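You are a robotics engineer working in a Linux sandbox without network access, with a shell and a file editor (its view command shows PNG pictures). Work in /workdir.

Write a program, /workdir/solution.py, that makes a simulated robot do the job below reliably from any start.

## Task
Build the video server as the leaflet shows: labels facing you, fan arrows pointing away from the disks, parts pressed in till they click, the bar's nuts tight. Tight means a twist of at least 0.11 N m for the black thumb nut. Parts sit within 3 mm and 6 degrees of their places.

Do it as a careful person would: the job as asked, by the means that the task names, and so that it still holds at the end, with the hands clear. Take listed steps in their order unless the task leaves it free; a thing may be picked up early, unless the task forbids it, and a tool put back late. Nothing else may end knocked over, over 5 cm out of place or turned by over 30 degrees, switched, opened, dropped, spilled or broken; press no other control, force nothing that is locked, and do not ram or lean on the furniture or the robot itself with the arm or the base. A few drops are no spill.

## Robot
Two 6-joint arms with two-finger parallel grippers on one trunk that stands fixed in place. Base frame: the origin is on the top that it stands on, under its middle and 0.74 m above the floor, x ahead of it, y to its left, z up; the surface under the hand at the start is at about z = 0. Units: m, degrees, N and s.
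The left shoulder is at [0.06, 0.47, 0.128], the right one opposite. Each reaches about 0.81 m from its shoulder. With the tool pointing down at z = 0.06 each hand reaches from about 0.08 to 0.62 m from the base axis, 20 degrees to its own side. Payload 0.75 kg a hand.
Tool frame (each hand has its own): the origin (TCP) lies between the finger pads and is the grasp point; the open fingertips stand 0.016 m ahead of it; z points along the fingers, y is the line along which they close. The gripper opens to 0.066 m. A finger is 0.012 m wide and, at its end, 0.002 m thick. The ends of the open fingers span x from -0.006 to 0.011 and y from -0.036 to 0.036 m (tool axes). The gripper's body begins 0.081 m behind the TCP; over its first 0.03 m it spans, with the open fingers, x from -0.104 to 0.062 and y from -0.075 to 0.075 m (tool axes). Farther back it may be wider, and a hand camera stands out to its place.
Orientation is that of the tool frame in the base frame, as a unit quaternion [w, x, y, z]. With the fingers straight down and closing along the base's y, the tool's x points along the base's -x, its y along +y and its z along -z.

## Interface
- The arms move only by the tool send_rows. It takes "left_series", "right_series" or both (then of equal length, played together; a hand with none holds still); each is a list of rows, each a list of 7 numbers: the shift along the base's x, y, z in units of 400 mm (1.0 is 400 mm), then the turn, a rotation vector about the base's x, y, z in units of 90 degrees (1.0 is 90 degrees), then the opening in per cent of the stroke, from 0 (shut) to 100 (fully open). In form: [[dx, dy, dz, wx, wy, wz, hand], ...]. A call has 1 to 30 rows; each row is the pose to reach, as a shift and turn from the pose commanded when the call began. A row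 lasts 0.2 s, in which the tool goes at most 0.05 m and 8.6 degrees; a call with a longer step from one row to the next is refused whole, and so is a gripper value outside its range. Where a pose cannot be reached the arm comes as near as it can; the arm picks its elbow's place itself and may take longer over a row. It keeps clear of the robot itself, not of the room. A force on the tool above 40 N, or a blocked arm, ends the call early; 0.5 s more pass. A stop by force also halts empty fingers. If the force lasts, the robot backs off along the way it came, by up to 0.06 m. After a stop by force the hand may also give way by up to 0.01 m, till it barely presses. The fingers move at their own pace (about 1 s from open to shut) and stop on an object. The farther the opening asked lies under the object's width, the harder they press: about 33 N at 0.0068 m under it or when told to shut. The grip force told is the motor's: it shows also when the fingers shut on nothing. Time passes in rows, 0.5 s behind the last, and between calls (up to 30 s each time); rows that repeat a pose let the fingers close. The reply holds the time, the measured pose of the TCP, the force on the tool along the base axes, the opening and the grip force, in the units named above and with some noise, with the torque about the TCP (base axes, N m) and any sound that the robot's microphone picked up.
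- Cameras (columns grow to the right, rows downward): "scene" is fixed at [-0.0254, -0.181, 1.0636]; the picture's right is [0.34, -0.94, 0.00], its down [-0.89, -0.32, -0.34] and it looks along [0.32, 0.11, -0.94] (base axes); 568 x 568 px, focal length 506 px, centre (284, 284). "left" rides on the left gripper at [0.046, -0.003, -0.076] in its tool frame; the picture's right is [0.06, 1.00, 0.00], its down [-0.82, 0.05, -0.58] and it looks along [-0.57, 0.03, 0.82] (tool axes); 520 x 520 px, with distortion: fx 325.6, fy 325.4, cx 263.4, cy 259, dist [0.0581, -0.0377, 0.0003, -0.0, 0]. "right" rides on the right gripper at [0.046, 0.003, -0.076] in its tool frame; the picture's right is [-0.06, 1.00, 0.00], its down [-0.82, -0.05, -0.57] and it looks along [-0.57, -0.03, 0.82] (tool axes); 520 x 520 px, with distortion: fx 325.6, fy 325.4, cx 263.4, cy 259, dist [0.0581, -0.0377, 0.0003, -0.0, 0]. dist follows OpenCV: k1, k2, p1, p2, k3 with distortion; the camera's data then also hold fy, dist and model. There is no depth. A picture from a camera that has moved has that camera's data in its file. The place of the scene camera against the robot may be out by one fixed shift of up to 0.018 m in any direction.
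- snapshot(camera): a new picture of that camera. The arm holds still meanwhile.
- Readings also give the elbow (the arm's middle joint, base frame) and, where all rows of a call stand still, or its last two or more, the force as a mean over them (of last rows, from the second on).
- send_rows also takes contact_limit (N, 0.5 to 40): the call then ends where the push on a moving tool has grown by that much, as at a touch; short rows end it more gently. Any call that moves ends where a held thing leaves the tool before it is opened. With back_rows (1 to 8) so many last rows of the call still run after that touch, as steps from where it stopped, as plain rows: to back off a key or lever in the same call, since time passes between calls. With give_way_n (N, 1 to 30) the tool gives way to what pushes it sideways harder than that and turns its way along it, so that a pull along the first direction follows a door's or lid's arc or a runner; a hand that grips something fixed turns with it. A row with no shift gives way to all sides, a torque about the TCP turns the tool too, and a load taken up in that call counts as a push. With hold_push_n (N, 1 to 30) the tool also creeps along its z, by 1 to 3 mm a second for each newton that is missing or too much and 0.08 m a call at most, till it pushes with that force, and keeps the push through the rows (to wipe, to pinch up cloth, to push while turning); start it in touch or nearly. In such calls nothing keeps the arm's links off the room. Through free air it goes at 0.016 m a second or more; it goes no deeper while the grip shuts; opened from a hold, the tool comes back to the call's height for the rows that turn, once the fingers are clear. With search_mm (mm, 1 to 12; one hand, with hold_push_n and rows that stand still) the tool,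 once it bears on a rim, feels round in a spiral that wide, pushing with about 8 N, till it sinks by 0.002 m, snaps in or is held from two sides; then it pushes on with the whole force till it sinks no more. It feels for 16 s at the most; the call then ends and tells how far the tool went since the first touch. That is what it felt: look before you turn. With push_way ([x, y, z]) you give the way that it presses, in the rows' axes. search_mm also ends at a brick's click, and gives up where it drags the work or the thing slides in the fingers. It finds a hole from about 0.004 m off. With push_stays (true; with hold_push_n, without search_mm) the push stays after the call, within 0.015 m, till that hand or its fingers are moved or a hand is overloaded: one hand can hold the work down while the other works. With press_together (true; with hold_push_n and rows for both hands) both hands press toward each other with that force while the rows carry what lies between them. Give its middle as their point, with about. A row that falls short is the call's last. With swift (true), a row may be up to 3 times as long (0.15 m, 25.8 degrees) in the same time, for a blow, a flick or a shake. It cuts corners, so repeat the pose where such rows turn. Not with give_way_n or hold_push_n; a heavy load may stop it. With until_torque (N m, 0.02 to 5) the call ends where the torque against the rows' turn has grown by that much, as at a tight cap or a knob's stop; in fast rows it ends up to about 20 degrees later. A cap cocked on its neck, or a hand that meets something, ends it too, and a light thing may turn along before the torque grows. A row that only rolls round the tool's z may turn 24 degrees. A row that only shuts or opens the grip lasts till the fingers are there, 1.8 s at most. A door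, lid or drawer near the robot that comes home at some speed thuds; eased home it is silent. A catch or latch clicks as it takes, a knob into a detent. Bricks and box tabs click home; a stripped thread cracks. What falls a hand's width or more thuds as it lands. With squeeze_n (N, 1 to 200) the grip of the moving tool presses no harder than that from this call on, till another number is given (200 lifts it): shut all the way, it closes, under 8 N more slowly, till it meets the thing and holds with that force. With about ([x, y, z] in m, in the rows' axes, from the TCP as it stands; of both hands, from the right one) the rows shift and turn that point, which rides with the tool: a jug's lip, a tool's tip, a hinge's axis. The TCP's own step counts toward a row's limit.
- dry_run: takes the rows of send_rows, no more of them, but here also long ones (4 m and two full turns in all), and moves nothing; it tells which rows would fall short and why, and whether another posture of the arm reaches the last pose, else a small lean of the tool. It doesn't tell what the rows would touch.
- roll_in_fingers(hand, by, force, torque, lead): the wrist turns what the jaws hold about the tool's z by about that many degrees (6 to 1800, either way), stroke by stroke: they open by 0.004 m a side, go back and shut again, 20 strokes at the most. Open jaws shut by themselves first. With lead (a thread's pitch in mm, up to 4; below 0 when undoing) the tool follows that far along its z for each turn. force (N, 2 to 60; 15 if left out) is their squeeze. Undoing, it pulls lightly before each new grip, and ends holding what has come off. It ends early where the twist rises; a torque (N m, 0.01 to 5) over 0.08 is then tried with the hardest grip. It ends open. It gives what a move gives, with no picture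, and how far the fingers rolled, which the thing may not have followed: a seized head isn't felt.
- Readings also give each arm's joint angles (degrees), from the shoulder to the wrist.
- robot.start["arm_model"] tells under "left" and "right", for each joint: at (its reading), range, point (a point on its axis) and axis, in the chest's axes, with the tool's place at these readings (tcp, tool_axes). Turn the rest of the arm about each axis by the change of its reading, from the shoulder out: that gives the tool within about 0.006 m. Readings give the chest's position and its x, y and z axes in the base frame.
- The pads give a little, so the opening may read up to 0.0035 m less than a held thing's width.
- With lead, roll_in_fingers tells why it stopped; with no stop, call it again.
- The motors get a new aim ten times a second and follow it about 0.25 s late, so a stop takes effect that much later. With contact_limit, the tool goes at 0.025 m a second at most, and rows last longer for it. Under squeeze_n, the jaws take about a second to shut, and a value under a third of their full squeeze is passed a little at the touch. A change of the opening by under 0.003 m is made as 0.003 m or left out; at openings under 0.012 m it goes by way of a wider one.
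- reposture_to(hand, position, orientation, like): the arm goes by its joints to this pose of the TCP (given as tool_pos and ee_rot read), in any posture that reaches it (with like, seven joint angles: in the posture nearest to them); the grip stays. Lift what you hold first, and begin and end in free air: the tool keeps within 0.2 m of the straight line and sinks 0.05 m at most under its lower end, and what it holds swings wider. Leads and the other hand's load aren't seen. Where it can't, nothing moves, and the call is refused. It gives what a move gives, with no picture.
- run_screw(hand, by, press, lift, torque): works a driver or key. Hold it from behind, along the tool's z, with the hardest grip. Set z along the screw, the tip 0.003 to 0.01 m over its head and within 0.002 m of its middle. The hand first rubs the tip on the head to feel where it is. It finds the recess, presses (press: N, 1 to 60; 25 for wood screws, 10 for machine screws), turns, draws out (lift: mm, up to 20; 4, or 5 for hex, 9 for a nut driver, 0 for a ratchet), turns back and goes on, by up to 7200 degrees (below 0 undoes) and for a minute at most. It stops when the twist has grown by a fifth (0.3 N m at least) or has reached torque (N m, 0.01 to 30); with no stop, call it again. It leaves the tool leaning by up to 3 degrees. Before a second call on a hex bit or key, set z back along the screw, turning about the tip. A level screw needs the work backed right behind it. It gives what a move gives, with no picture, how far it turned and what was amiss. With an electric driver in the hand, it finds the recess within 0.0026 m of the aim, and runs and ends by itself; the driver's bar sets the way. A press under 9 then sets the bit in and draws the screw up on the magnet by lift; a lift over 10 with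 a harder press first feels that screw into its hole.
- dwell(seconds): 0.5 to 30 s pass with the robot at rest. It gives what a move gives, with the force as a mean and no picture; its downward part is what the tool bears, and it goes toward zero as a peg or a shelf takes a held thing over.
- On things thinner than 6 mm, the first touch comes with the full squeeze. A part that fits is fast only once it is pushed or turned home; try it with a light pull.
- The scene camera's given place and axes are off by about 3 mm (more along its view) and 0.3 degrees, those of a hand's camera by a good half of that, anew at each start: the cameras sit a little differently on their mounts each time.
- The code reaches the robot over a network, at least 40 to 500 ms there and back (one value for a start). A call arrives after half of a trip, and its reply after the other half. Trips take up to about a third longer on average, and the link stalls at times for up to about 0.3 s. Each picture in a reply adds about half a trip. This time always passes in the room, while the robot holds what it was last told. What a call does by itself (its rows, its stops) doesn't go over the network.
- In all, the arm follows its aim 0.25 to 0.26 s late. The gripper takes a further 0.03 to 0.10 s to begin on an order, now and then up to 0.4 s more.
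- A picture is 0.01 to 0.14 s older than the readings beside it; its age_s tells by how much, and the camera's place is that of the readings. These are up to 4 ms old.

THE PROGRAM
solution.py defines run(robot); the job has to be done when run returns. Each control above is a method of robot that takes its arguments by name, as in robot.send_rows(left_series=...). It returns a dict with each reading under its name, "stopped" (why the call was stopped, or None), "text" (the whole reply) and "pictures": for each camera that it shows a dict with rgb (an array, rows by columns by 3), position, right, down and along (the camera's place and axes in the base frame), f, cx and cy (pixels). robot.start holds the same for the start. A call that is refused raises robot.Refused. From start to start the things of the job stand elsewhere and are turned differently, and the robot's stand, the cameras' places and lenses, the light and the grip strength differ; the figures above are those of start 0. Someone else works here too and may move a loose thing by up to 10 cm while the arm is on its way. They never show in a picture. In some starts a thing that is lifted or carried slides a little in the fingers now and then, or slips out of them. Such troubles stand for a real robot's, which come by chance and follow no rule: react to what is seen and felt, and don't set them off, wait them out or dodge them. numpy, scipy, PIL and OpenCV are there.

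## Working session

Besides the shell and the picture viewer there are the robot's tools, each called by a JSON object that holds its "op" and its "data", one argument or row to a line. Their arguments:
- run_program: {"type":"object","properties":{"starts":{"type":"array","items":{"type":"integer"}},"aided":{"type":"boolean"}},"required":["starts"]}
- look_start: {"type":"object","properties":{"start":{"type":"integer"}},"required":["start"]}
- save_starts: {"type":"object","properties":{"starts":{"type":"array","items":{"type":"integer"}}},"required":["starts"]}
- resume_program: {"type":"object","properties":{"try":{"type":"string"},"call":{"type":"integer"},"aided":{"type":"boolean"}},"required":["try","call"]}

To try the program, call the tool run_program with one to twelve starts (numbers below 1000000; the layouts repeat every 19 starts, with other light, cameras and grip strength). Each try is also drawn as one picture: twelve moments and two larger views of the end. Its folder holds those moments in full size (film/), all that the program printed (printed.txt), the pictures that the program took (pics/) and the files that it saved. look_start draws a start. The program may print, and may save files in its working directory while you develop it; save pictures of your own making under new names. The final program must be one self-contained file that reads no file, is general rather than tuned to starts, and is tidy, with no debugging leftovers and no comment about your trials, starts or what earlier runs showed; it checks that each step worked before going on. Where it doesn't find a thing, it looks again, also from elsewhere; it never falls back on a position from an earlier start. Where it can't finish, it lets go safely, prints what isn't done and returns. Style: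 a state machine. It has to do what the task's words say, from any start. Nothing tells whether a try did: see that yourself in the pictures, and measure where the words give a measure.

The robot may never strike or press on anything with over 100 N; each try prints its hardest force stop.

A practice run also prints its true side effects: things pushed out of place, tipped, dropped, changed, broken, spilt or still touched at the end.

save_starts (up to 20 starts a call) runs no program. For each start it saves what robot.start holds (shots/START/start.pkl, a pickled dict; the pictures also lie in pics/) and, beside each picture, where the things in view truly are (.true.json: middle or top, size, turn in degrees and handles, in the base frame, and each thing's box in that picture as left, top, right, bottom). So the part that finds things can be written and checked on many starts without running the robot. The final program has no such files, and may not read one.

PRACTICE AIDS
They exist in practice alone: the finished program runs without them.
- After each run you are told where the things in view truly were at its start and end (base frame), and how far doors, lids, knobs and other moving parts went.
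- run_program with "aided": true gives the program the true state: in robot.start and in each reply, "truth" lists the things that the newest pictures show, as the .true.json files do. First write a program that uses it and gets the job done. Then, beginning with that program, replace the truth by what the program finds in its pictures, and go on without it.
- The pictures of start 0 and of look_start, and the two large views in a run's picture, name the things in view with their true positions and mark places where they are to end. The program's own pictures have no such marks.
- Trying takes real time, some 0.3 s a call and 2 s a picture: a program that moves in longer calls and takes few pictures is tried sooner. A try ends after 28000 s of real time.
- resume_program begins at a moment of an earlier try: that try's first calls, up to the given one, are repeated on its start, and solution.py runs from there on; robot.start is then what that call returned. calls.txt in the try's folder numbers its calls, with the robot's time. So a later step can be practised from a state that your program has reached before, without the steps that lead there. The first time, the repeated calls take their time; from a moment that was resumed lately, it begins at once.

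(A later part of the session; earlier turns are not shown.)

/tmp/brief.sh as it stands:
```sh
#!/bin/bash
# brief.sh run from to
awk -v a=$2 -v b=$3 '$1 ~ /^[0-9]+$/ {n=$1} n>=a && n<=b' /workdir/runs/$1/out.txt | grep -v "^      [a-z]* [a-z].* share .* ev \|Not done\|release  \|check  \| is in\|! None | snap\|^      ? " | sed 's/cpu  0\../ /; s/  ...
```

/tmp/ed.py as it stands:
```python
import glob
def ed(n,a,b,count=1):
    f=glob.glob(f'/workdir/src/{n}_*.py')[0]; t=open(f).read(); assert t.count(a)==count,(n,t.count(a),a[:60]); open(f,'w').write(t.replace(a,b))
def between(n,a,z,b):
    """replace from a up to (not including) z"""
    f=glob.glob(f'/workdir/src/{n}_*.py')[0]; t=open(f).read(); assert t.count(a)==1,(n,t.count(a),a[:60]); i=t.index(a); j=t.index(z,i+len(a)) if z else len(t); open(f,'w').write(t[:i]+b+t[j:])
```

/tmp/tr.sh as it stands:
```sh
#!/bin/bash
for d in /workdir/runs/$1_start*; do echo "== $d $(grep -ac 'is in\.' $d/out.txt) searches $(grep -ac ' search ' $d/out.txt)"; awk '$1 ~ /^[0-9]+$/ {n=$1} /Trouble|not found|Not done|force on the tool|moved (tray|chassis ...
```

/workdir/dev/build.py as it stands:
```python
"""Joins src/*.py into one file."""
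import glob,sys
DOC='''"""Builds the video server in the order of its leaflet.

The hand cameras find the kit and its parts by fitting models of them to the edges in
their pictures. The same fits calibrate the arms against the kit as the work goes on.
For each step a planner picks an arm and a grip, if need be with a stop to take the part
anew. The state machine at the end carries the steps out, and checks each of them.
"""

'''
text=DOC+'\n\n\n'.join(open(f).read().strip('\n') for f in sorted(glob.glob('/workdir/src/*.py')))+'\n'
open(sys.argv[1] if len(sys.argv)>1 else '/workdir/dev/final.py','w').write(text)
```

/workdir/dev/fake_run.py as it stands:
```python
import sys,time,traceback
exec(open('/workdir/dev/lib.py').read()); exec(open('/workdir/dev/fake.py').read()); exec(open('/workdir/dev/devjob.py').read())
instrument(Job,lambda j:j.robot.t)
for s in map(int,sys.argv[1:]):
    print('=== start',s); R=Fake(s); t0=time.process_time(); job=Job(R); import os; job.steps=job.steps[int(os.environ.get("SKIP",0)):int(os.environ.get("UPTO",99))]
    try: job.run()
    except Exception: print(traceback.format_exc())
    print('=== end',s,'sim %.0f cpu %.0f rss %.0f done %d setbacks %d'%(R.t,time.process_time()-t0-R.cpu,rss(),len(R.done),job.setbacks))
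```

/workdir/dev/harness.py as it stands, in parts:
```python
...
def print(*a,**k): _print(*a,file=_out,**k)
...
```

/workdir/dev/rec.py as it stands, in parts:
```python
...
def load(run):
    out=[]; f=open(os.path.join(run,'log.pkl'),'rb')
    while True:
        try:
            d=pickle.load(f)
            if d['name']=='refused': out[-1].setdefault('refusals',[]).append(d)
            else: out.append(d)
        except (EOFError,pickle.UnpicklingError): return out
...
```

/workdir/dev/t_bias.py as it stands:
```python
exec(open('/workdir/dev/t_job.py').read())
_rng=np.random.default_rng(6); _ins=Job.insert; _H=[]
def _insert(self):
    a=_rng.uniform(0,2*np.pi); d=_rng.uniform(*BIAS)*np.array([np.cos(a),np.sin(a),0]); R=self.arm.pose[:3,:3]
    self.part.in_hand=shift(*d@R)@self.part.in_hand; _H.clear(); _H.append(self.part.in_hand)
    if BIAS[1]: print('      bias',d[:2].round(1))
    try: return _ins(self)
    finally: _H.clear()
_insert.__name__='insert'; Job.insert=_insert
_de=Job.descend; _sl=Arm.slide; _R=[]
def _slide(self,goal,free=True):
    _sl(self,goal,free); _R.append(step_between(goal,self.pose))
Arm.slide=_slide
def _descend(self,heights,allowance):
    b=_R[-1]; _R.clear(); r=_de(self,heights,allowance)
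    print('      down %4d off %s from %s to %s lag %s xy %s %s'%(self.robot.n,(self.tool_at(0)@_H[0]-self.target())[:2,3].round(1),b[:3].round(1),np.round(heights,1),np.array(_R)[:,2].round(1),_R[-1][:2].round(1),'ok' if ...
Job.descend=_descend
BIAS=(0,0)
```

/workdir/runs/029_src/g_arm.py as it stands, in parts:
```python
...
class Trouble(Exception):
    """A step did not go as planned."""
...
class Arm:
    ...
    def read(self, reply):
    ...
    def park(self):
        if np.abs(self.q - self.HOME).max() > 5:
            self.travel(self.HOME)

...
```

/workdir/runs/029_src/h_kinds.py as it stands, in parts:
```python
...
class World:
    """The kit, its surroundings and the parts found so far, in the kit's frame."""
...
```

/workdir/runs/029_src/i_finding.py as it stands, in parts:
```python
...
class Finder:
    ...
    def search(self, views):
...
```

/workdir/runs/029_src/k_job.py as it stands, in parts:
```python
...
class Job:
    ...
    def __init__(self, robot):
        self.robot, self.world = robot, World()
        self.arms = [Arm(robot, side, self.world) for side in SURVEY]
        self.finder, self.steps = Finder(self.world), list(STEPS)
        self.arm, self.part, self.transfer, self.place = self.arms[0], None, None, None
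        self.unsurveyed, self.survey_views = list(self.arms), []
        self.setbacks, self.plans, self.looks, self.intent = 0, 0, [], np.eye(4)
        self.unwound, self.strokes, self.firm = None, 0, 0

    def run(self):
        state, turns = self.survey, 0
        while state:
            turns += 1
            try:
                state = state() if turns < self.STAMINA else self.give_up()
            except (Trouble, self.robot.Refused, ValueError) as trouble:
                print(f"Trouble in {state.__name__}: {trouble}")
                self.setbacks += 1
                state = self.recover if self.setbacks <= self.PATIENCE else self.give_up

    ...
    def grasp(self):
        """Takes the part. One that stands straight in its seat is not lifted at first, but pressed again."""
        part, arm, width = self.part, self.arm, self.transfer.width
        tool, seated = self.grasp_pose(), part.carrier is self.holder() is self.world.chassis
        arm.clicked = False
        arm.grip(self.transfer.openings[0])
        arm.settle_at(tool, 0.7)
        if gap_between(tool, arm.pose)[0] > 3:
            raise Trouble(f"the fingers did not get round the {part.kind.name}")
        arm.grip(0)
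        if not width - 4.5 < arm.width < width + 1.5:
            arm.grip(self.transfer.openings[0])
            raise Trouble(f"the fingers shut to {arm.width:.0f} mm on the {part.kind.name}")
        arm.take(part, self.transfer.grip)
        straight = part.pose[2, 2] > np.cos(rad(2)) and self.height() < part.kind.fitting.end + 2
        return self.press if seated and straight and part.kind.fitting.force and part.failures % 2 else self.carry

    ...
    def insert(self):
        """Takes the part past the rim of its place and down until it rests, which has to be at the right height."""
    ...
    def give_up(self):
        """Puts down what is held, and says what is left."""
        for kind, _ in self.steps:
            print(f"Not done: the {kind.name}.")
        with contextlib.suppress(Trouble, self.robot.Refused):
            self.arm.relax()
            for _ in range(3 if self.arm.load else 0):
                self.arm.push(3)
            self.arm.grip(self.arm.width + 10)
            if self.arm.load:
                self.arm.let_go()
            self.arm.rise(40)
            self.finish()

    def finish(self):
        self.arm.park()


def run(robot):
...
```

```bash
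cd /workdir; /tmp/brief.sh 029_start95 100 200 170; echo; /tmp/brief.sh 029_start95 395 535 170
```

```text
 105 161.6 r insert height -0.5 miss [ 0.6 0.3 -0. 0.3 -0. -0.2] c False F [0.1, 0.4, 4.3]
 108 165.6 r plan push pin right w13 ->seat [ -64. -126. 30.] cost 1.6 tilt 0/0 q [[16, 13, 111, 2, 55, 1], [63, 10, 114, 2, 55, -26]]
 110 171.3 r approach push pin [ 135.3 -339.9 19.1] up [-0. 0. 1.] share 0.98
 119 181.9 r grasp width 11.3 miss [ 1.4 0.6 1.2 0.1 -0.2 0. ]
 121 187.7 r carry share 0.86 in hand [ 0.4 -0.1 1. 0.1 -1.7 -0. ]
 down 125 off [0. 0.] from [ 0.1 -0.4 -0.4] to [2] lag [2.1] xy [0.1 1. ] ok
 125 192.4 r insert height 4.1 miss [ 0.1 1. 0. 0.4 -0.2 0.1] c False F [-1.5, -1.5, 8.7]
 126 194.8 r press height -1.6 miss [0.2 1. 0. 0.1 0. 0.2] c True F [1.1, 1.6, 9.8]
 131 200.2 r plan push pin right w21 ->spot [ 80. -200. 15.] cost 13.3 tilt 20/5 q [[14, 22, 105, 26, 43, -70], [38, 15, 112, 5, 48, -23]]
 133 204.6 r approach push pin [ 199. -279.7 6.1] up [ 0.97 -0.26 0.02] share 0.99
 145 218.1 r grasp width 28.6 miss [ 3.4 -1.7 1.8 0.2 -0.7 -0.7]
Trouble in grasp: the fingers shut to 29 mm on the push pin
 147 220.6 r recover 
 149 223.0 r examine push pin [ 199. -279.7 6.1] up [ 0.97 -0.26 0.02] share 0.00
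 151 226.0 r search missing {} at [ 199.01 -279.67]
 151 226.0 r plan push pin right w13 ->spot [-180. -80. 7.] cost 17.1 tilt 23/23 q [[14, 34, 84, 23, 45, 125], [79, 28, 96, 10, 77, 16]]
 154 235.9 r approach push pin [ 289. -263.8 6.5] up [ 1. -0. 0.] share 1.00
 160 243.3 r grasp width 11.6 miss [ 0.2 0.9 -0.3 0.1 -0. -0.1]
 163 253.8 r carry share 0.34 in hand [ 0. 0. -0.2 0. -0.2 -0. ]
 164 255.4 r set_down height -0.2 miss [-1.1 -0.1 0. 0.3 0.2 -0.2] c False F [0.4, 0.8, 8.4]
 167 259.5 r plan push pin right w13 ->seat [-64. -54. 30.] cost 6.7 tilt 53/38 q [[101, 9, 148, -119, 36, 155], [79, 40, 72, -21, 96, -37]]
 170 268.7 r approach push pin [-181.1 -79.2 6.3] up [ 1. 0. -0.] share 0.85
 181 280.6 r grasp width 11.3 miss [-3. 1.1 1.3 0.2 -0. 0.3]
 184 289.0 r carry share 0.68 in hand [-0.7 -0. 1.1 0.1 0.4 0.1]
 down 190 off [0. 0.] from [ 0.3 0.1 -0.7] to [2] lag [3.] xy [ 0.8 -0.3] ok
 190 295.6 r insert height 5.0 miss [ 0.8 -0.3 -0. 0. -0.1 0. ] c False F [-0.5, 3.3, 8.4]
 191 298.0 r press height -1.7 miss [ 0.7 -0.8 -0. -0.2 0.1 0.2] c True F [-0.8, -8.8, 15.2]
 196 303.5 r plan memory module right w4 ->seat [-16. -90. 33.] cost 0.2 tilt 0/0 q [[34, -6, 137, 2, 48, -55], [60, 19, 101, 2, 60, -30]]
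 198 307.6 r approach memory module [ -12.8 -305.2 23.2] up [-0. -0. 1.] share 0.64 ev [ 7. -6.]

 397 628.6 r insert height -0.1 miss [-0.2 0.3 0. -0. 0.1 -0. ] c False F [1.3, 1.4, 4.2]
 398 631.2 r press height -1.6 miss [-0.2 0.5 -0. 0.1 0.2 -0.1] c True F [1.1, 2.8, 17.0]
 405 641.1 r examine case fan [ 274.5 -331.5 12.3] up [ 0. -1. 0.] share 0.85 ev [ 201. 44. 152. 173. -3. 0. -29. -124.]
 405 641.1 r plan case fan right w60 ->seat [-42. -6. 46.] cost 9.3 tilt 52/38 q [[-6, 31, 104, 74, 50, -121], [59, 12, 116, 48, 24, 112]]
 409 655.1 r approach case fan [ 274.4 -331.1 12.3] up [ 0. -1. -0.] share 0.82 ev [ 251. 65. 173. 193. -15. 0. -29. -124.]
 417 663.7 r grasp width 59.1 miss [-0.1 0.3 -0.2 0.1 -0.2 0.2]
 420 672.9 cpu 1.0 r carry share 0.65 in hand [-0.8 -0.4 2.9 0.3 3.7 0.1] ev [ 251. 65. 173. 193. -15. 0. -29. -124.]
 down 437 off [0. 0.] from [-0.7 0.8 -0.1] to [13.6 11.4 9.1] lag [0.3 0.5 2.7] xy [0.8 0.4] NO
 down 451 off [-0. -1.1] from [-0.1 0.2 0. ] to [13.6 11.4 9.1] lag [0.5 0.7 2.8] xy [0.7 1. ] NO
 down 465 off [0. 1.1] from [-0.1 -0.6 0. ] to [13.6 11.4 9.1] lag [0.7 0.3 2. ] xy [-0.7 1. ] NO
 down 477 off [ 1.1 -0. ] from [-0.5 -0.5 0.1] to [13.6 11.4 9.1] lag [-0. 0.6 2.7] xy [0. 0.8] NO
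 down 485 off [-1.1 0. ] from [-0.4 0.1 0.4] to [13.6 11.4 9.1] lag [-0.6 0.5 2.6] xy [0.2 1.3] NO
 down 496 off [ 1.1 -1.1] from [-0.4 0.1 0.3] to [13.6 11.4 9.1] lag [0. 0.7 2.9] xy [-0.2 1.2] NO
 down 509 off [-1.1 -1.1] from [ 0.1 -0.3 -0.4] to [13.6 11.4 9.1] lag [-0.9 0.7 3. ] xy [0.1 0.8] NO
 511 763.0 r insert height 19.6 miss [-1.2 -1.2 0. -0.1 -0.1 -0.1] c False F [0.2, 0.4, -8.4]
Trouble in insert: the case fan does not go in
 514 765.6 r recover 
 514 765.6 r plan case fan right w60 ->seat [-42. -6. 46.] cost 10.9 tilt 34/37 q [[60, 8, 111, 31, 32, 131], [59, 12, 116, 47, 24, 113]]
 516 769.2 r carry share 0.69 in hand [ 0.2 0.1 -0.3 -0.1 0.1 -0.1] ev [ 251. 65. 173. 193. -15. 0. -29. -124.]
 down 526 off [ 0. -0.] from [ 0.4 -0.3 -0.2] to [13.6 11.4 9.1] lag [-0.4 1. 0.2] xy [-0.4 0.2] ok
 down 527 off [ 0. -0.] from [-0.4 0.2 0.2] to [-0.6] lag [0.9] xy [-0.2 0.4] ok
 527 780.9 r insert height 0.3 miss [-0.2 0.4 0. -0. -0.1 -0.1] c False F [1.0, 2.2, 4.4]
 !  5 (right hand): the force on the tool passed its limit at 40 N (the reading | snap | []
 529 785.3 r press height -2.1 miss [-0.2 0.6 -0.2 0.9 0. 0.1] c True F [-0.9, -1.8, 1.6]
 534 790.0 r plan red disk left w15 ->seat [-54. 84. 56.] cost 1.7 tilt 0/0 q [[39, -5, 125, 2, 62, -52], [66, 20, 88, 2, 73, -25]]
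```

```bash
cd /workdir; cat > /tmp/e1.py <<'E'
exec(open('/tmp/ed.py').read())
ed('k','''            raise Trouble(f"the fingers shut to {arm.width:.0f} mm on the {part.kind.name}")
''','''            raise Trouble(f"the fingers have missed the {part.kind.name}")
''')
E
python /tmp/e1.py; cp -r src runs/030_src
```

```text
(no output)
```

{"op": "run_program", "data": {
  "starts": [99,101,102,105]
}}

```text
start 99: the program ran to its end; ended at 1063 s after 816 calls; force stops 0; side effects: none; picture: runs/030_start99/film.png
truly, at the start (base frame, m): disk clamp bar middle [0.345, 0.235, 0.02], turned -90.0 degrees; heat sink middle [0.464, -0.175, 0.022], turned -90.0 degrees; red disk drive middle [0.33, 0.335, 0.046], turned -90.0 degrees; yellow disk drive middle [0.419, 0.335, 0.047], turned -90.0 degrees; green disk drive middle [0.285, 0.335, 0.046], turned -90.0 degrees; blue disk drive middle [0.375, 0.335, 0.047], turned -90.0 degrees; black thumb nut middle [0.584, 0.301, 0.006], turned 130.0 degrees; case fan middle [0.533, -0.224, 0.018], turned 0.0 degrees; push pin middle [0.222, -0.325, 0.015], turned -25.0 degrees; black thumb nut middle [0.467, 0.089, 0.014], turned 132.0 degrees; case fan middle [0.37, -0.175, 0.038], turned -90.0 degrees; push pin middle [0.426, -0.333, 0.015], turned -51.0 degrees; memory module middle [0.28, -0.275, 0.023], turned -90.0 degrees; memory module middle [0.322, -0.275, 0.023], turned -90.0 degrees; camera power card middle [0.367, -0.28, 0.034], turned -90.0 degrees; power module middle [0.242, -0.418, 0.013], turned -151.0 degrees
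truly, at the end (base frame, m): disk clamp bar middle [0.333, 0.114, 0.096], turned -90.0 degrees; heat sink middle [0.271, -0.06, 0.034], turned -90.0 degrees; red disk drive middle [0.28, 0.114, 0.055], turned -90.0 degrees; yellow disk drive middle [0.316, 0.114, 0.055], turned -90.0 degrees; green disk drive middle [0.352, 0.114, 0.055], turned -90.0 degrees; blue disk drive middle [0.388, 0.114, 0.055], turned -90.0 degrees; black thumb nut middle [0.418, 0.114, 0.105], turned -58.0 degrees; case fan middle [0.292, 0.024, 0.045], turned -90.0 degrees; push pin middle [0.27, -0.096, 0.03], turned -26.0 degrees; black thumb nut middle [0.25, 0.114, 0.105], turned -2.0 degrees; case fan middle [0.376, 0.024, 0.045], turned -90.0 degrees; push pin middle [0.27, -0.024, 0.03], turned 160.0 degrees; memory module middle [0.346, -0.06, 0.033], turned -90.0 degrees; memory module middle [0.318, -0.06, 0.033], turned -90.0 degrees; camera power card middle [0.376, -0.06, 0.044], turned -90.0 degrees; power module middle [0.411, -0.06, 0.04], turned -90.0 degrees
left 0 setbacks 0 cpu 51 rss 491

start 101: the program ran to its end; ended at 1105 s after 776 calls; force stops 0; side effects: none; picture: runs/030_start101/film.png
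truly, at the start (base frame, m): disk clamp bar middle [0.345, 0.185, 0.02], turned -90.0 degrees; heat sink middle [0.465, -0.225, 0.022], turned -90.0 degrees; red disk drive middle [0.33, 0.285, 0.046], turned -90.0 degrees; yellow disk drive middle [0.42, 0.285, 0.046], turned -90.0 degrees; green disk drive middle [0.285, 0.285, 0.046], turned -90.0 degrees; blue disk drive middle [0.375, 0.285, 0.046], turned -90.0 degrees; black thumb nut middle [0.476, 0.16, 0.014], turned -13.0 degrees; case fan middle [0.596, -0.385, 0.013], turned -29.0 degrees; push pin middle [0.615, -0.298, 0.007], turned 15.0 degrees; black thumb nut middle [0.58, 0.339, 0.006], turned 140.0 degrees; case fan middle [0.216, -0.433, 0.017], turned -90.0 degrees; push pin middle [0.484, -0.12, 0.015], turned -160.0 degrees; memory module middle [0.28, -0.325, 0.023], turned -90.0 degrees; memory module middle [0.322, -0.325, 0.023], turned -90.0 degrees; camera power card middle [0.367, -0.33, 0.034], turned -90.0 degrees; power module middle [0.461, -0.396, 0.021], turned 10.0 degrees
truly, at the end (base frame, m): disk clamp bar middle [0.334, 0.065, 0.096], turned -90.0 degrees; heat sink middle [0.271, -0.11, 0.034], turned -90.0 degrees; red disk drive middle [0.281, 0.064, 0.055], turned -90.0 degrees; yellow disk drive middle [0.317, 0.064, 0.055], turned -90.0 degrees; green disk drive middle [0.353, 0.064, 0.055], turned -90.0 degrees; blue disk drive middle [0.389, 0.064, 0.055], turned -90.0 degrees; black thumb nut middle [0.251, 0.064, 0.105], turned 48.0 degrees; case fan middle [0.377, -0.026, 0.045], turned -90.0 degrees; push pin middle [0.271, -0.074, 0.03], turned 167.0 degrees; black thumb nut middle [0.419, 0.064, 0.105], turned -136.0 degrees; case fan middle [0.293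, -0.026, 0.045], turned -90.0 degrees; push pin middle [0.271, -0.146, 0.03], turned -52.0 degrees; memory module middle [0.347, -0.11, 0.033], turned -90.0 degrees; memory module middle [0.319, -0.11, 0.033], turned -90.0 degrees; camera power card middle [0.376, -0.11, 0.044], turned -90.0 degrees; power module middle [0.412, -0.11, 0.04], turned -90.0 degrees
left 0 setbacks 0 cpu 40 rss 532

start 102: the program ran to its end; ended at 1174 s after 765 calls; force stops 0; side effects: none; picture: runs/030_start102/film.png
truly, at the start (base frame, m): disk clamp bar middle [0.345, 0.235, 0.02], turned -90.0 degrees; heat sink middle [0.483, -0.175, 0.022], turned -94.0 degrees; red disk drive middle [0.33, 0.335, 0.046], turned -90.0 degrees; yellow disk drive middle [0.42, 0.335, 0.046], turned -90.0 degrees; green disk drive middle [0.285, 0.335, 0.046], turned -90.0 degrees; blue disk drive middle [0.375, 0.335, 0.046], turned -90.0 degrees; black thumb nut middle [0.599, 0.304, 0.006], turned -10.0 degrees; case fan middle [0.214, -0.346, 0.021], turned -129.0 degrees; push pin middle [0.431, -0.381, 0.007], turned 156.0 degrees; black thumb nut middle [0.503, 0.238, 0.014], turned -176.0 degrees; case fan middle [0.473, 0.092, 0.021], turned -166.0 degrees; push pin middle [0.301, -0.389, 0.007], turned -27.0 degrees; memory module middle [0.28, -0.275, 0.023], turned -90.0 degrees; memory module middle [0.322, -0.275, 0.023], turned -90.0 degrees; camera power card middle [0.367, -0.28, 0.034], turned -90.0 degrees; power module middle [0.619, -0.237, 0.013], turned 96.0 degrees
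truly, at the end (base frame, m): disk clamp bar middle [0.334, 0.114, 0.096], turned -90.0 degrees; heat sink middle [0.271, -0.06, 0.034], turned -90.0 degrees; red disk drive middle [0.281, 0.114, 0.055], turned -90.0 degrees; yellow disk drive middle [0.317, 0.114, 0.055], turned -90.0 degrees; green disk drive middle [0.353, 0.114, 0.055], turned -90.0 degrees; blue disk drive middle [0.389, 0.114, 0.055], turned -90.0 degrees; black thumb nut middle [0.419, 0.114, 0.105], turned -70.0 degrees; case fan middle [0.293, 0.024, 0.045], turned -90.0 degrees; push pin middle [0.271, -0.024, 0.03], turned 140.0 degrees; black thumb nut middle [0.251, 0.114, 0.105], turned -125.0 degrees; case fan middle [0.377, 0.024, 0.045], turned -90.0 degrees; memory module middle [0.346, -0.06, 0.033], turned -90.0 degrees; memory module middle [0.319, -0.06, 0.033], turned -90.0 degrees; camera power card middle [0.376, -0.06, 0.044], turned -90.0 degrees; power module middle [0.412, -0.06, 0.04], turned -90.0 degrees; yellow cloth middle [0.338, 0.497, 0.019], its own corners [[0.226, 0.512, 0.005], [0.267, 0.485, 0.001], [0.4, 0.438, 0.001], [0.393, 0.596, 0.002]], 23% lying open
left 0 setbacks 0 cpu 45 rss 461

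start 105: the program ran to its end; ended at 1244 s after 781 calls; force stops 0; side effects: none; picture: runs/030_start105/film.png
truly, at the start (base frame, m): disk clamp bar middle [0.345, 0.185, 0.02], turned -90.0 degrees; heat sink middle [0.486, -0.164, 0.022], turned -91.0 degrees; red disk drive middle [0.33, 0.285, 0.046], turned -90.0 degrees; yellow disk drive middle [0.42, 0.285, 0.046], turned -90.0 degrees; green disk drive middle [0.285, 0.285, 0.046], turned -90.0 degrees; blue disk drive middle [0.375, 0.285, 0.046], turned -90.0 degrees; black thumb nut middle [0.586, 0.24, 0.006], turned 134.0 degrees; case fan middle [0.28, -0.225, 0.038], turned -90.0 degrees; black thumb nut middle [0.466, 0.299, 0.014], turned -33.0 degrees; case fan middle [0.257, -0.409, 0.019], turned -90.0 degrees; memory module middle [0.28, -0.325, 0.023], turned -90.0 degrees; memory module middle [0.322, -0.325, 0.023], turned -90.0 degrees; camera power card middle [0.367, -0.33, 0.034], turned -90.0 degrees; power module middle [0.46, -0.437, 0.017], turned -151.0 degrees; video server chassis middle [0.335, -0.017, 0.058], turned -90.0 degrees; video server kit board middle [0.355, -0.02, 0.017], turned -90.0 degrees
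truly, at the end (base frame, m): disk clamp bar middle [0.334, 0.064, 0.096], turned -90.0 degrees; heat sink middle [0.27, -0.11, 0.034], turned -89.0 degrees; red disk drive middle [0.28, 0.064, 0.055], turned -90.0 degrees; yellow disk drive middle [0.316, 0.064, 0.055], turned -90.0 degrees; green disk drive middle [0.352, 0.064, 0.055], turned -90.0 degrees; blue disk drive middle [0.388, 0.065, 0.055], turned -90.0 degrees; black thumb nut middle [0.418, 0.065, 0.105], turned 111.0 degrees; case fan middle [0.377, -0.025, 0.045], turned -90.0 degrees; push pin middle [0.271, -0.074, 0.03], turned 164.0 degrees; black thumb nut middle [0.25, 0.064, 0.105], turned 45.0 degrees; case fan middle [0.293, -0.026, 0.045], turned -90.0 degrees; memory module middle [0.346, -0.109, 0.033], turned -90.0 degrees; memory module middle [0.318, -0.109, 0.034], turned -90.0 degrees; camera power card middle [0.376, -0.11, 0.045], turned -90.0 degrees; power module middle [0.412, -0.109, 0.041], turned -90.0 degrees; yellow cloth middle [0.337, 0.447, 0.019], its own corners [[0.226, 0.462, 0.005], [0.267, 0.435, 0.001], [0.4, 0.389, 0.001], [0.393, 0.546, 0.002]], 23% lying open
left 0 setbacks 0 cpu 44 rss 461
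```

```bash
cd /workdir; /tmp/tr.sh 030
```

```text
== /workdir/runs/030_start101 16 searches 0
279       moved chassis [-1.6 -1.1  0.4]
301       moved chassis [ 1.3  0.7 -0.3]
== /workdir/runs/030_start102 16 searches 1
== /workdir/runs/030_start105 16 searches 0
== /workdir/runs/030_start99 16 searches 0
403       moved tray [-2.9  0.5  0. ]
440       moved tray [ 0.6 -0.5 -0.2]
```

```bash
cd /workdir; cat > /tmp/endv.py <<'E'
import sys,glob,cv2,numpy as np
ims=[]
for r in sys.argv[1:]:
    im=cv2.imread(f'/workdir/runs/{r}/film/'+sorted(x.split('/')[-1] for x in glob.glob(f'/workdir/runs/{r}/film/*'))[-1])
    print(r,im.shape); ims.append(im)
cv2.imwrite('/workdir/v/a.png',np.hstack(ims))
E
python /tmp/endv.py 030_start99 030_start102; ls runs/030_start99/pics | tail -8; ls runs/030_start99/pics | wc -l; grep -a "check\|is in" runs/030_start99/out.txt | cut -c1-60
```

```text
030_start99 (400, 640, 3)
030_start102 (400, 640, 3)
831_left.json
831_left.png
844_left.json
844_left.png
859_left.json
859_left.png
870_left.json
870_left.png
206
The heat sink is in.
  63   96.8 cpu  0.1 r check    
The push pin is in.
 131  189.6 cpu  0.3 r check    
The push pin is in.
 164  235.6 cpu  0.1 r check    
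The memory module is in.
 186  262.8 cpu  0.2 r check    
The memory module is in.
 219  302.1 cpu  0.3 r check    
The camera power card is in.
 242  329.2 cpu  0.3 r check    
The power module is in.
 305  429.1 cpu  0.3 r check    
The case fan is in.
 329  456.1 cpu  0.2 r check    
The case fan is in.
 403  545.6 cpu  0.1 r check    
The red disk is in.
 440  589.1 cpu  0.1 l check    
The yellow disk is in.
 482  631.4 cpu  0.1 l check    
The green disk is in.
 509  662.8 cpu  0.1 l check    
The blue disk is in.
 539  696.0 cpu  0.1 l check    
The disk clamp bar is in.
 564  724.5 cpu  0.1 l check    
The thumb nut is in.
 687  900.6 cpu  0.1 l check    
The thumb nut is in.
 815 1059.4 cpu  0.1 l check    
```

View /workdir/v/a.png

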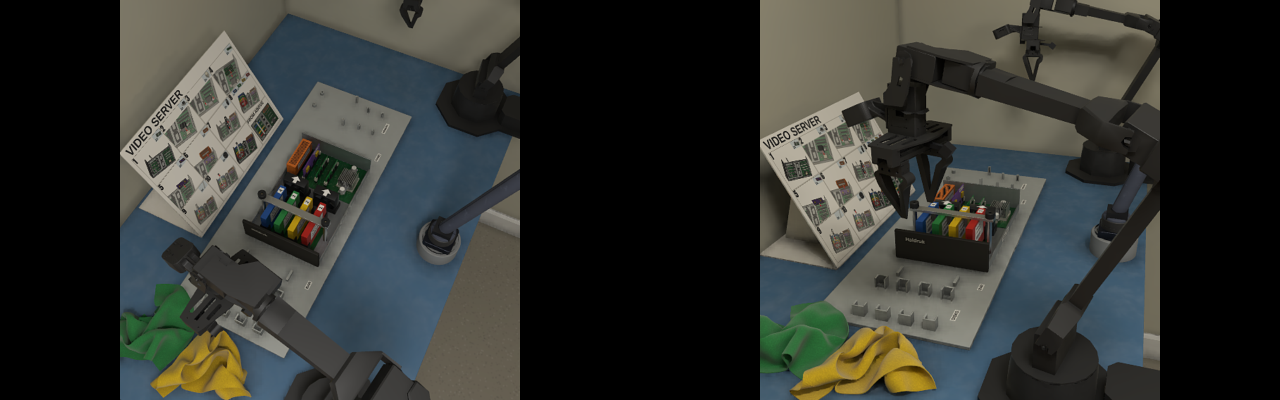

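```bash
cd /workdir; cat > /tmp/ori.py <<'E'
"""For each run: the late hand picture that best shows the robot-side faces of the mainboard parts, and the disks."""
import sys,glob,json,cv2,numpy as np,re,os
ims=[]
for r in sys.argv[1:]:
    d=f'/workdir/runs/{r}'; fs=sorted(glob.glob(d+'/pics/*_[lr]*.json'),key=lambda f:int(os.path.basename(f).split('_')[0]))
    big=cv2.imread(d+'/film.png')[600:,120:520]
    ims.append(cv2.resize(big,(400,400)))
    cv2.putText(ims[-1],r,(2,14),0,.5,(255,0,255))
cols=4
while len(ims)%cols: ims.append(np.zeros_like(ims[0]))
cv2.imwrite('/workdir/v/a.png',np.vstack([np.hstack(ims[i:i+cols]) for i in range(0,len(ims),cols)]))
E
python - <<'E'
import re,glob,subprocess
args=[]
for d in sorted(glob.glob('/workdir/runs/0(28|29|30)_start*'.replace('(28|29|30)','[23][890]'))):
    if d[14:17] not in('028','029','030'): continue
    t=open(d+'/out.txt',errors='ignore').read()
    n=re.search(r'The power module is in\.\n *(\d+)',t).group(1)
    args.append(d[14:17]+'s'+d.split('start')[1]+':'+n)
print(args); subprocess.run(['python','/tmp/m.py','4','390','None']+args)
E
cat /tmp/m.py | head -30
```

```text
no 028s100 332
no 028s103 276
no 028s87 283
no 028s94 371
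no 029s95 354
no 029s96 312
no 029s97 311
no 029s98 305
no 030s101 290
no 030s102 304
no 030s105 331
no 030s99 305
['028s100:332', '028s103:276', '028s87:283', '028s94:371', '029s95:354', '029s96:312', '029s97:311', '029s98:305', '030s101:290', '030s102:304', '030s105:331', '030s99:305']
import sys,cv2,numpy as np,glob
# m.py cols size crop(x0,y0,w in 1040 px) files...
cols,size=int(sys.argv[1]),int(sys.argv[2]); c=eval(sys.argv[3]); ims=[]
for a in sys.argv[4:]:
    r,n=a.split(':')
    for k in n.split(','):
        f=(glob.glob('/workdir/runs/%s/o%04d_*.jpg'%(r.replace('s','_start'),int(k))) or [None])[0]
        if f is None: print("no",r,k); continue
        im=cv2.imread(f)
        if c: im=im[c[1]:c[1]+c[2],c[0]:c[0]+c[2]]
        im=cv2.resize(im,(size,size),interpolation=cv2.INTER_AREA); cv2.putText(im,r+':'+k,(2,size-5),0,.5,(255,0,255)); ims.append(im)
while len(ims)%cols: ims.append(np.zeros_like(ims[0]))
cv2.imwrite('/workdir/v/a.png',np.vstack([np.hstack(ims[i:i+cols]) for i in range(0,len(ims),cols)]))Traceback (most recent call last):
  File "/tmp/m.py", line 13, in <module>
    cv2.imwrite('/workdir/v/a.png',np.vstack([np.hstack(ims[i:i+cols]) for i in range(0,len(ims),cols)]))
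                                   ~~~~~~~~~^^^^^^^^^^^^^^^^^^^^^^^^^^^^^^^^^^^^^^^^^^^^^^^^^^^^^^^^^^^^
    return _nx.concatenate(arrs, 0, dtype=dtype, casting=casting)
           ~~~~~~~~~~~~~~~^^^^^^^^^^^^^^^^^^^^^^^^^^^^^^^^^^^^^^^
ValueError: need at least one array to concatenate
```

View /workdir/v/a.png

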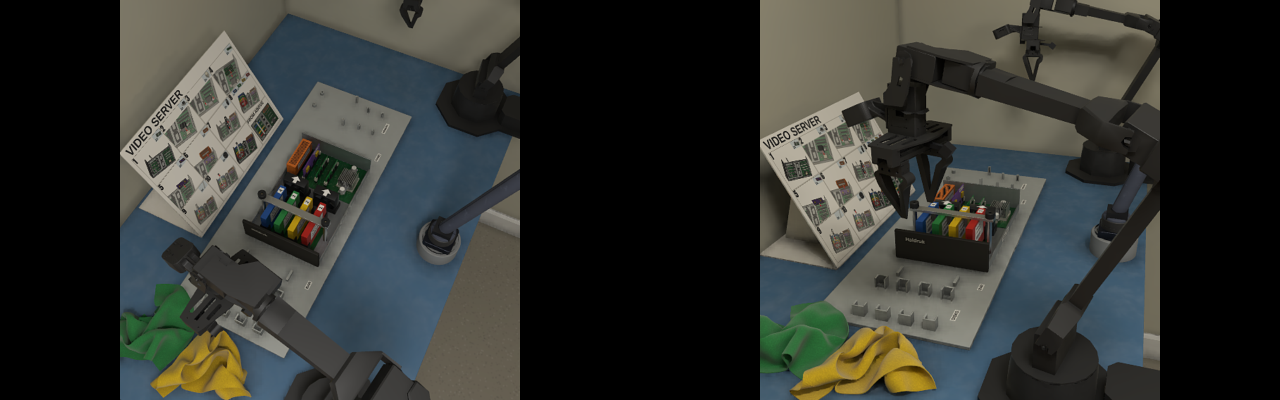

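```bash
cd /workdir; cat > /tmp/ori.py <<'E'
"""Late hand pictures that show the whole mainboard side: the one after the second fan, per run."""
import sys,glob,json,cv2,numpy as np,os
ims=[]
for d in [d for r in sys.argv[1:] for d in sorted(glob.glob(f'/workdir/runs/{r}*')) if 'start' in d]:
    im=cv2.imread(sorted(glob.glob(d+'/film/*'))[-1]); hsv=cv2.cvtColor(im,cv2.COLOR_BGR2HSV)
    m=cv2.inRange(hsv,(7,150,90),(15,255,255)); m=cv2.morphologyEx(m,cv2.MORPH_OPEN,np.ones((2,2)))
    g=cv2.blur(m.astype(np.float32),(25,25)); y,x=np.unravel_index(g.argmax(),g.shape)
    c=cv2.resize(cv2.getRectSubPix(im,(150,150),(float(x),float(y+25))),(390,390),interpolation=cv2.INTER_CUBIC)
    c=(255*(c/255.)**0.7).astype(np.uint8); cv2.putText(c,d[14:],(2,14),0,.5,(255,0,255)); ims.append(c)
cols=4
while len(ims)%cols: ims.append(np.zeros_like(ims[0]))
cv2.imwrite('/workdir/v/a.png',np.vstack([np.hstack(ims[i:i+cols]) for i in range(0,len(ims),cols)]))
E
python /tmp/ori.py 028 029 030
```

```text
(no output)
```

View /workdir/v/a.png

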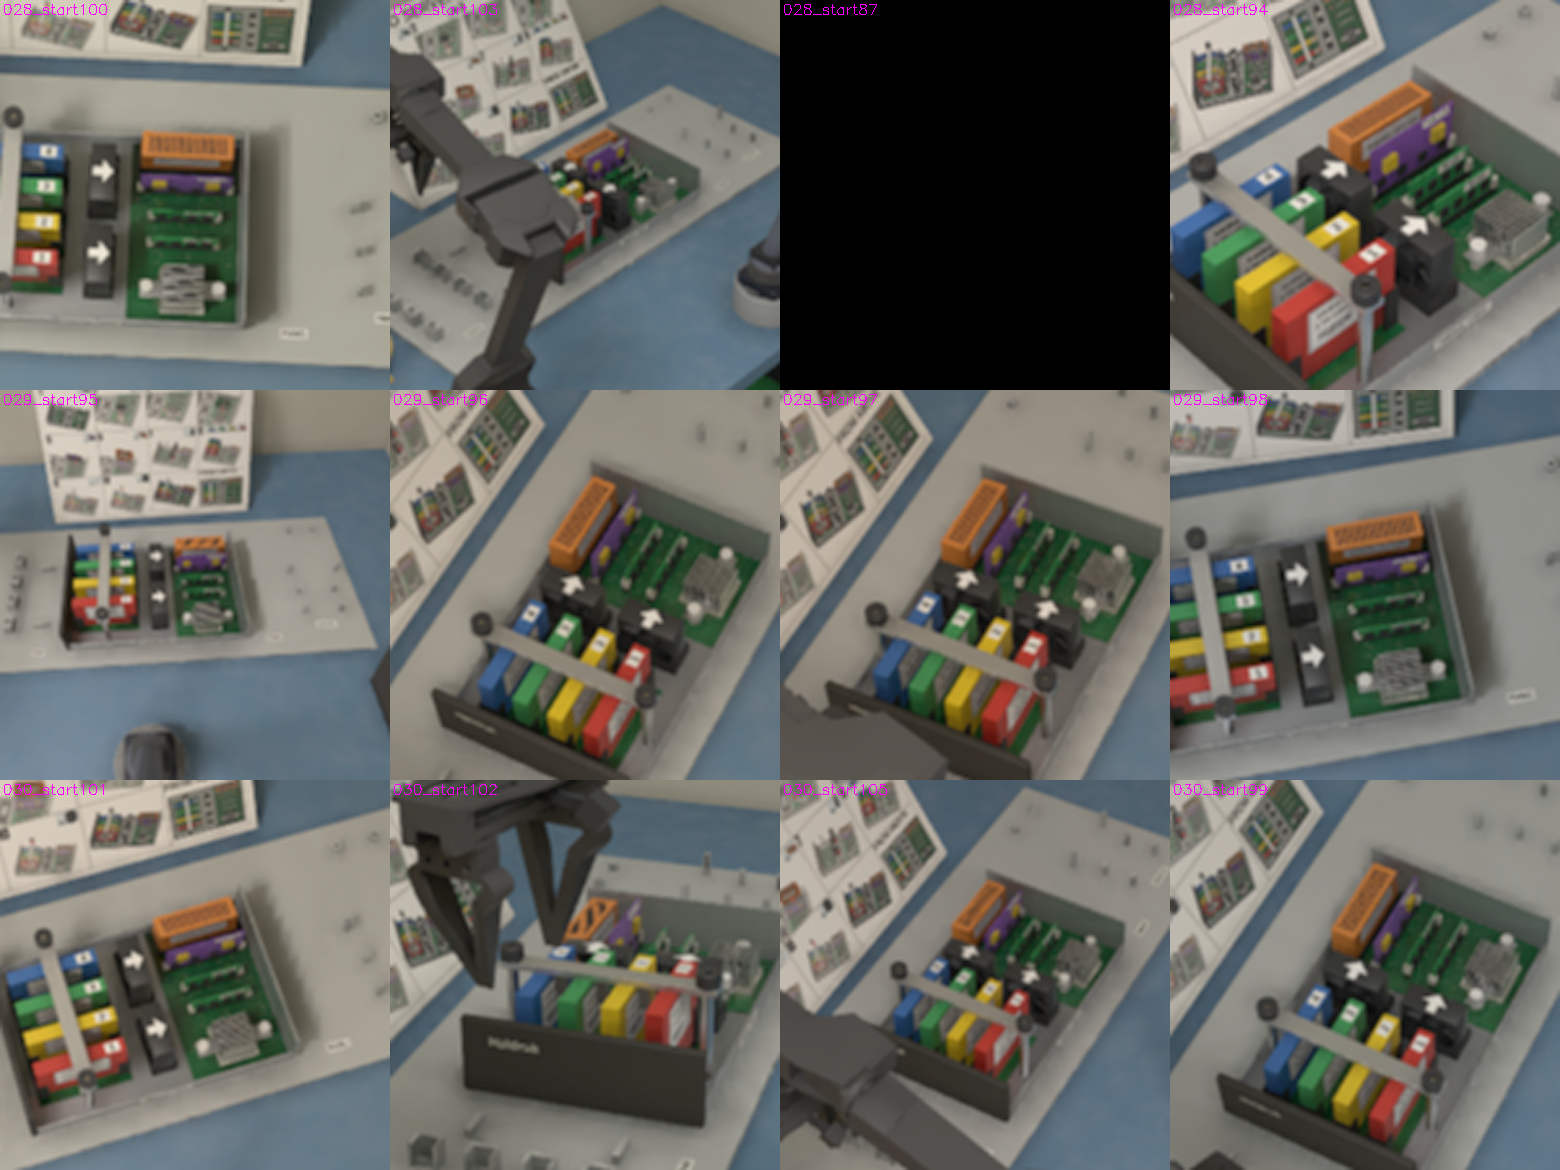

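```bash
cd /workdir; cat > /tmp/tq.py <<'E'
import sys,glob,re,numpy as np
sys.path.insert(0,'/workdir/dev')
from rec import load
for d in [d for r in sys.argv[1:] for d in sorted(glob.glob(f'/workdir/runs/{r}_start*'))]:
    L=load(d); out=[]
    for a,e in zip(L,L[1:]):
        if e['name']=='send_rows' and e['args'].get('until_torque',9)<1:
            s='left' if 'left_series' in e['args'] else 'right'; r=e['reply']
            j=r[s+'_joint angles'][-1]-a['reply'][s+'_joint angles'][-1]
            out.append('%d°%s%.2f'%(abs(j),'*' if 'torque' in (r['stopped'] or '') else ' ',r[s+'_moment'][2])+(r.get('heard') or ''))
    print(d[14:],' | '.join(out))
E
python /tmp/tq.py 029 030 2>&1 | cut -c1-420; grep -a "torque" runs/030_start99/out.txt | tail -3 | cut -c1-200
```

```text
029_start95 97° 0.04 | 315° 0.03 | 315° 0.03 | 315° 0.03 | 315° 0.04 | 315° 0.03 | 315° 0.01 | 187°*-0.06 | 21°*-0.14 | 19°*-0.16 | 314° 0.02 | 315° 0.05 | 315° 0.03 | 315° 0.06 | 315° 0.04 | 316° 0.01 | 299°*-0.36 | 1°*-0.01 | 1°*-0.05
029_start96 313° -0.02 | 315° 0.06 | 315° 0.08 | 315° 0.03 | 315° 0.02 | 315° 0.04 | 298°*-0.35 | 146°*-0.07 | 2°*-0.03 | 2°*-0.06 | 312° 0.00 | 315° 0.08 | 315° 0.02 | 316° 0.02 | 315° 0.05 | 315° 0.02 | 240°*-0.23 | 12°*-0.34 | 15°*-0.21
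029_start97 131° 0.01 | 315° 0.03 | 315° 0.04 | 315° 0.12 | 316° 0.03 | 315° 0.03 | 315° 0.08 | 171°*-0.27 | 15°*-0.18 | 15°*-0.21 | 309° 0.02 | 315° 0.04 | 315° 0.06 | 315° 0.06 | 315° 0.03 | 315° 0.03 | 300°*-0.19 | 3°*-0.25 | 3°*-0.22
029_start98 130° 0.08 | 315° 0.06 | 315° 0.05 | 315° 0.08 | 315° 0.02 | 316° 0.01 | 315° 0.05 | 180°*-0.38 | 4°*-0.34 | 5°*-0.35 | 307° 0.07 | 315° 0.03 | 315° 0.00 | 315° 0.01 | 315° 0.04 | 315° 0.06 | 293°*-0.11 | 4°*-0.23 | 15°*-0.32
030_start101 131° 0.05 | 315° 0.00 | 316° 0.04 | 315° 0.03 | 315° 0.06 | 315° 0.07 | 315° 0.01 | 190°*-0.31 | 3°*-0.18 | 2°*-0.19 | 310° 0.04 | 316° 0.01 | 315° 0.04 | 315° 0.08 | 316° 0.04 | 315° 0.05 | 278°*-0.27 | 12°*-0.15 | 13°*-0.17
030_start102 131° 0.01 | 316° 0.06 | 316° 0.00 | 315° 0.04 | 315° 0.02 | 315° 0.01 | 315° -0.03 | 180°*-0.32 | 21°*-0.21 | 22°*-0.16 | 308° 0.02 | 315° 0.04 | 315° 0.05 | 315° 0.06 | 315° 0.05 | 315° -0.01 | 300°*-0.09 | 19°*-0.18 | 19°*-0.16
030_start105 315° 0.11 | 315° -0.01 | 315° 0.03 | 316° 0.00 | 315° 0.09 | 316° 0.05 | 287°*-0.21 | 24°*-0.29 | 3°*-0.13 | 314° 0.01 | 315° 0.06 | 316° 0.03 | 315° 0.04 | 316° 0.02 | 315° 0.04 | 245°*-0.18 | 15°*-0.19 | 15°*-0.17
030_start99 310° 0.03 | 315° 0.08 | 315° 0.09 | 315° -0.02 | 315° 0.01 | 316° 0.06 | 261°*-0.19 | 42°*-0.11 | 7°*-0.09 | 7°*-0.15 | 309° 0.08 | 315° 0.04 | 315° 0.05 | 316° 0.02 | 315° 0.01 | 315° 0.01 | 303°*-0.29 | 3°*-0.19 | 5°*-0.23
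      ! stopped in row 16 (left hand): the torque grew by the amount asked; the commanded pose is  | None | []
      ! stopped in row 4 (left hand): the torque grew by the amount asked; the commanded pose is n | None | []
      ! stopped in row 4 (left hand): the torque grew by the amount asked; the commanded pose is n | None | []
```

```bash
cd /workdir; cat > /tmp/e1.py <<'E'
exec(open('/tmp/ed.py').read())
ed('k','''            except (Trouble, self.robot.Refused, ValueError) as trouble:''','''            except self.troubles as trouble:''')
ed('k','''        with contextlib.suppress(Trouble, self.robot.Refused):''','''        with contextlib.suppress(*self.troubles):''')
ed('k','''        self.robot, self.world = robot, World()
''','''        self.world, self.troubles = World(), (Trouble, robot.Refused, ValueError)
''')
ed('k','''    def finish(self):
        self.arm.park()
''','''    def finish(self):
        """Takes the hand clear of the work."""
        self.arm.park()
''')
E
python /tmp/e1.py; grep -n "self.robot" src/k_job.py dev/devjob.py dev/t_job.py dev/t_bias.py dev/fake_run.py | cut -c1-150; grep -n "j.robot\|job.robot" dev/*.py | cut -c1-120
```

```text
dev/devjob.py:22:                if name!='choose': print('%4d %6.1f cpu %4.1f %s %-8s %s'%(getattr(self.robot,'n',0),clock(self),time.process_time()-
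dev/t_bias.py:16:    print('      down %4d off %s from %s to %s lag %s xy %s %s'%(self.robot.n,(self.tool_at(0)@_H[0]-self.target())[:2,3].round(1),b[
dev/fake_run.py:3:instrument(Job,lambda j:j.robot.t)
```

```bash
cd /workdir; sed -i "s/getattr(self.robot,'n',0)/getattr(self.arm.robot,'n',0)/" dev/devjob.py; sed -i "s/self.robot.n/self.arm.robot.n/" dev/t_bias.py; sed -i "s/j.robot.t/j.arm.robot.t/" dev/fake_run.py; cat dev/t_job.py; grep -n "\.robot" dev/devjob.py | cut -c1-200; SKIP=13 /tmp/fs.sh "1" "2"; python /tmp/unused.py; python dev/build.py /workdir/solution.py; head -30 solution.py; grep -n "open(\|exec(\|/workdir\|/tmp" solution.py; cp solution.py runs/031_solution.py
```

```text
exec(open('/workdir/dev/harness.py').read()); exec(open('/workdir/dev/devjob.py').read())
_T=[0.]
_read=Arm.read
def _read2(self,reply):
    _read(self,reply); _T[0]=reply.get('time_s',0)
    if reply.get('stopped') or reply.get('heard') or 'short' in reply.get('text',''): print('      !',str(reply.get('stopped'))[:90],'|',reply.get('heard'),'|',[l[:120] for l in extra(reply) if 'short' in l])
    for l in extra(reply):
        if 'felt' in l or 'sank' in l or 'search' in l: print('      ?',l[:160])
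Arm.read=_read2
instrument(Job,lambda j:_T[0])
_rv=Finder.revisit
def _rv2(self,view,part):
    _rv(self,view,part); cv2.imwrite('o%04d_see.jpg'%JOB[0].robot.n,overlay(view,view.scene([part]),[part]+self.world.kit,label='%d %s'%(JOB[0].robot.n,part.kind.name)),[1,85])
Finder.revisit=_rv2
_fl=Arm.find_load
def _fl2(self,view,*a):
    r=_fl(self,view,*a); part=self.load; cv2.imwrite('o%04d_load.jpg'%JOB[0].robot.n,overlay(view,view.scene([part]),[part]+self.world.kit,label='%d %s'%(JOB[0].robot.n,part.kind.name)),[1,85]); return r
Arm.find_load=_fl2
JOB=[]
@guarded
def run(robot):
    job=Job(robot); JOB.append(job)
    if 'UPTO' in globals(): job.steps=job.steps[:UPTO]
    t0=time.process_time()
    try: job.run()
    finally:
        msg='left %d setbacks %d cpu %.0f rss %.0f'%(len(job.steps),job.setbacks,time.process_time()-t0,rss()); print('END',msg); _print(msg)
22:                if name!='choose': print('%4d %6.1f cpu %4.1f %s %-8s %s'%(getattr(self.arm.robot,'n',0),clock(self),time.process_time()-c,a.side[0],name,txt))
      1 === end 1 sim 333 cpu 10 rss 215 done 3 setbacks 0
      1 === end 2 sim 355 cpu 10 rss 228 done 3 setbacks 0
unused []
2565 lines
"""Builds the video server in the order of its leaflet.

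The hand cameras find the kit and its parts by fitting models of them to the edges in
their pictures. The same fits calibrate the arms against the kit as the work goes on.
For each step a planner picks an arm and a grip, if need be with a stop to take the part
anew. The state machine at the end carries the steps out, and checks each of them.
"""

import collections
import contextlib
import copy
import functools
import os

os.environ.setdefault("OPENBLAS_NUM_THREADS", "1")

import cv2
import numpy as np
from scipy.sparse.csgraph import dijkstra
from scipy.spatial.transform import Rotation

cv2.setNumThreads(1)


# ----------------------------------------------------------------------------
# Poses: 4 x 4 matrices, lengths in mm, angles in degrees
# ----------------------------------------------------------------------------

rad, deg, norm, inv = np.radians, np.degrees, np.linalg.norm, np.linalg.inv
X, Y, Z = np.eye(3)
```

```bash
cd /workdir; sed -i "s/JOB\[0\].robot/JOB[0].arm.robot/g" dev/t_job.py; cp -r src runs/031_src; cat > /tmp/pr.sh <<'E'
#!/bin/bash
for d in /workdir/runs/$1_start*; do echo "== $d $(grep -ac 'is in\.' $d/printed.txt)"; grep -an -v "is in\." $d/printed.txt | cut -c1-150; done
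E
chmod +x /tmp/pr.sh
```

```text
(no output)
```

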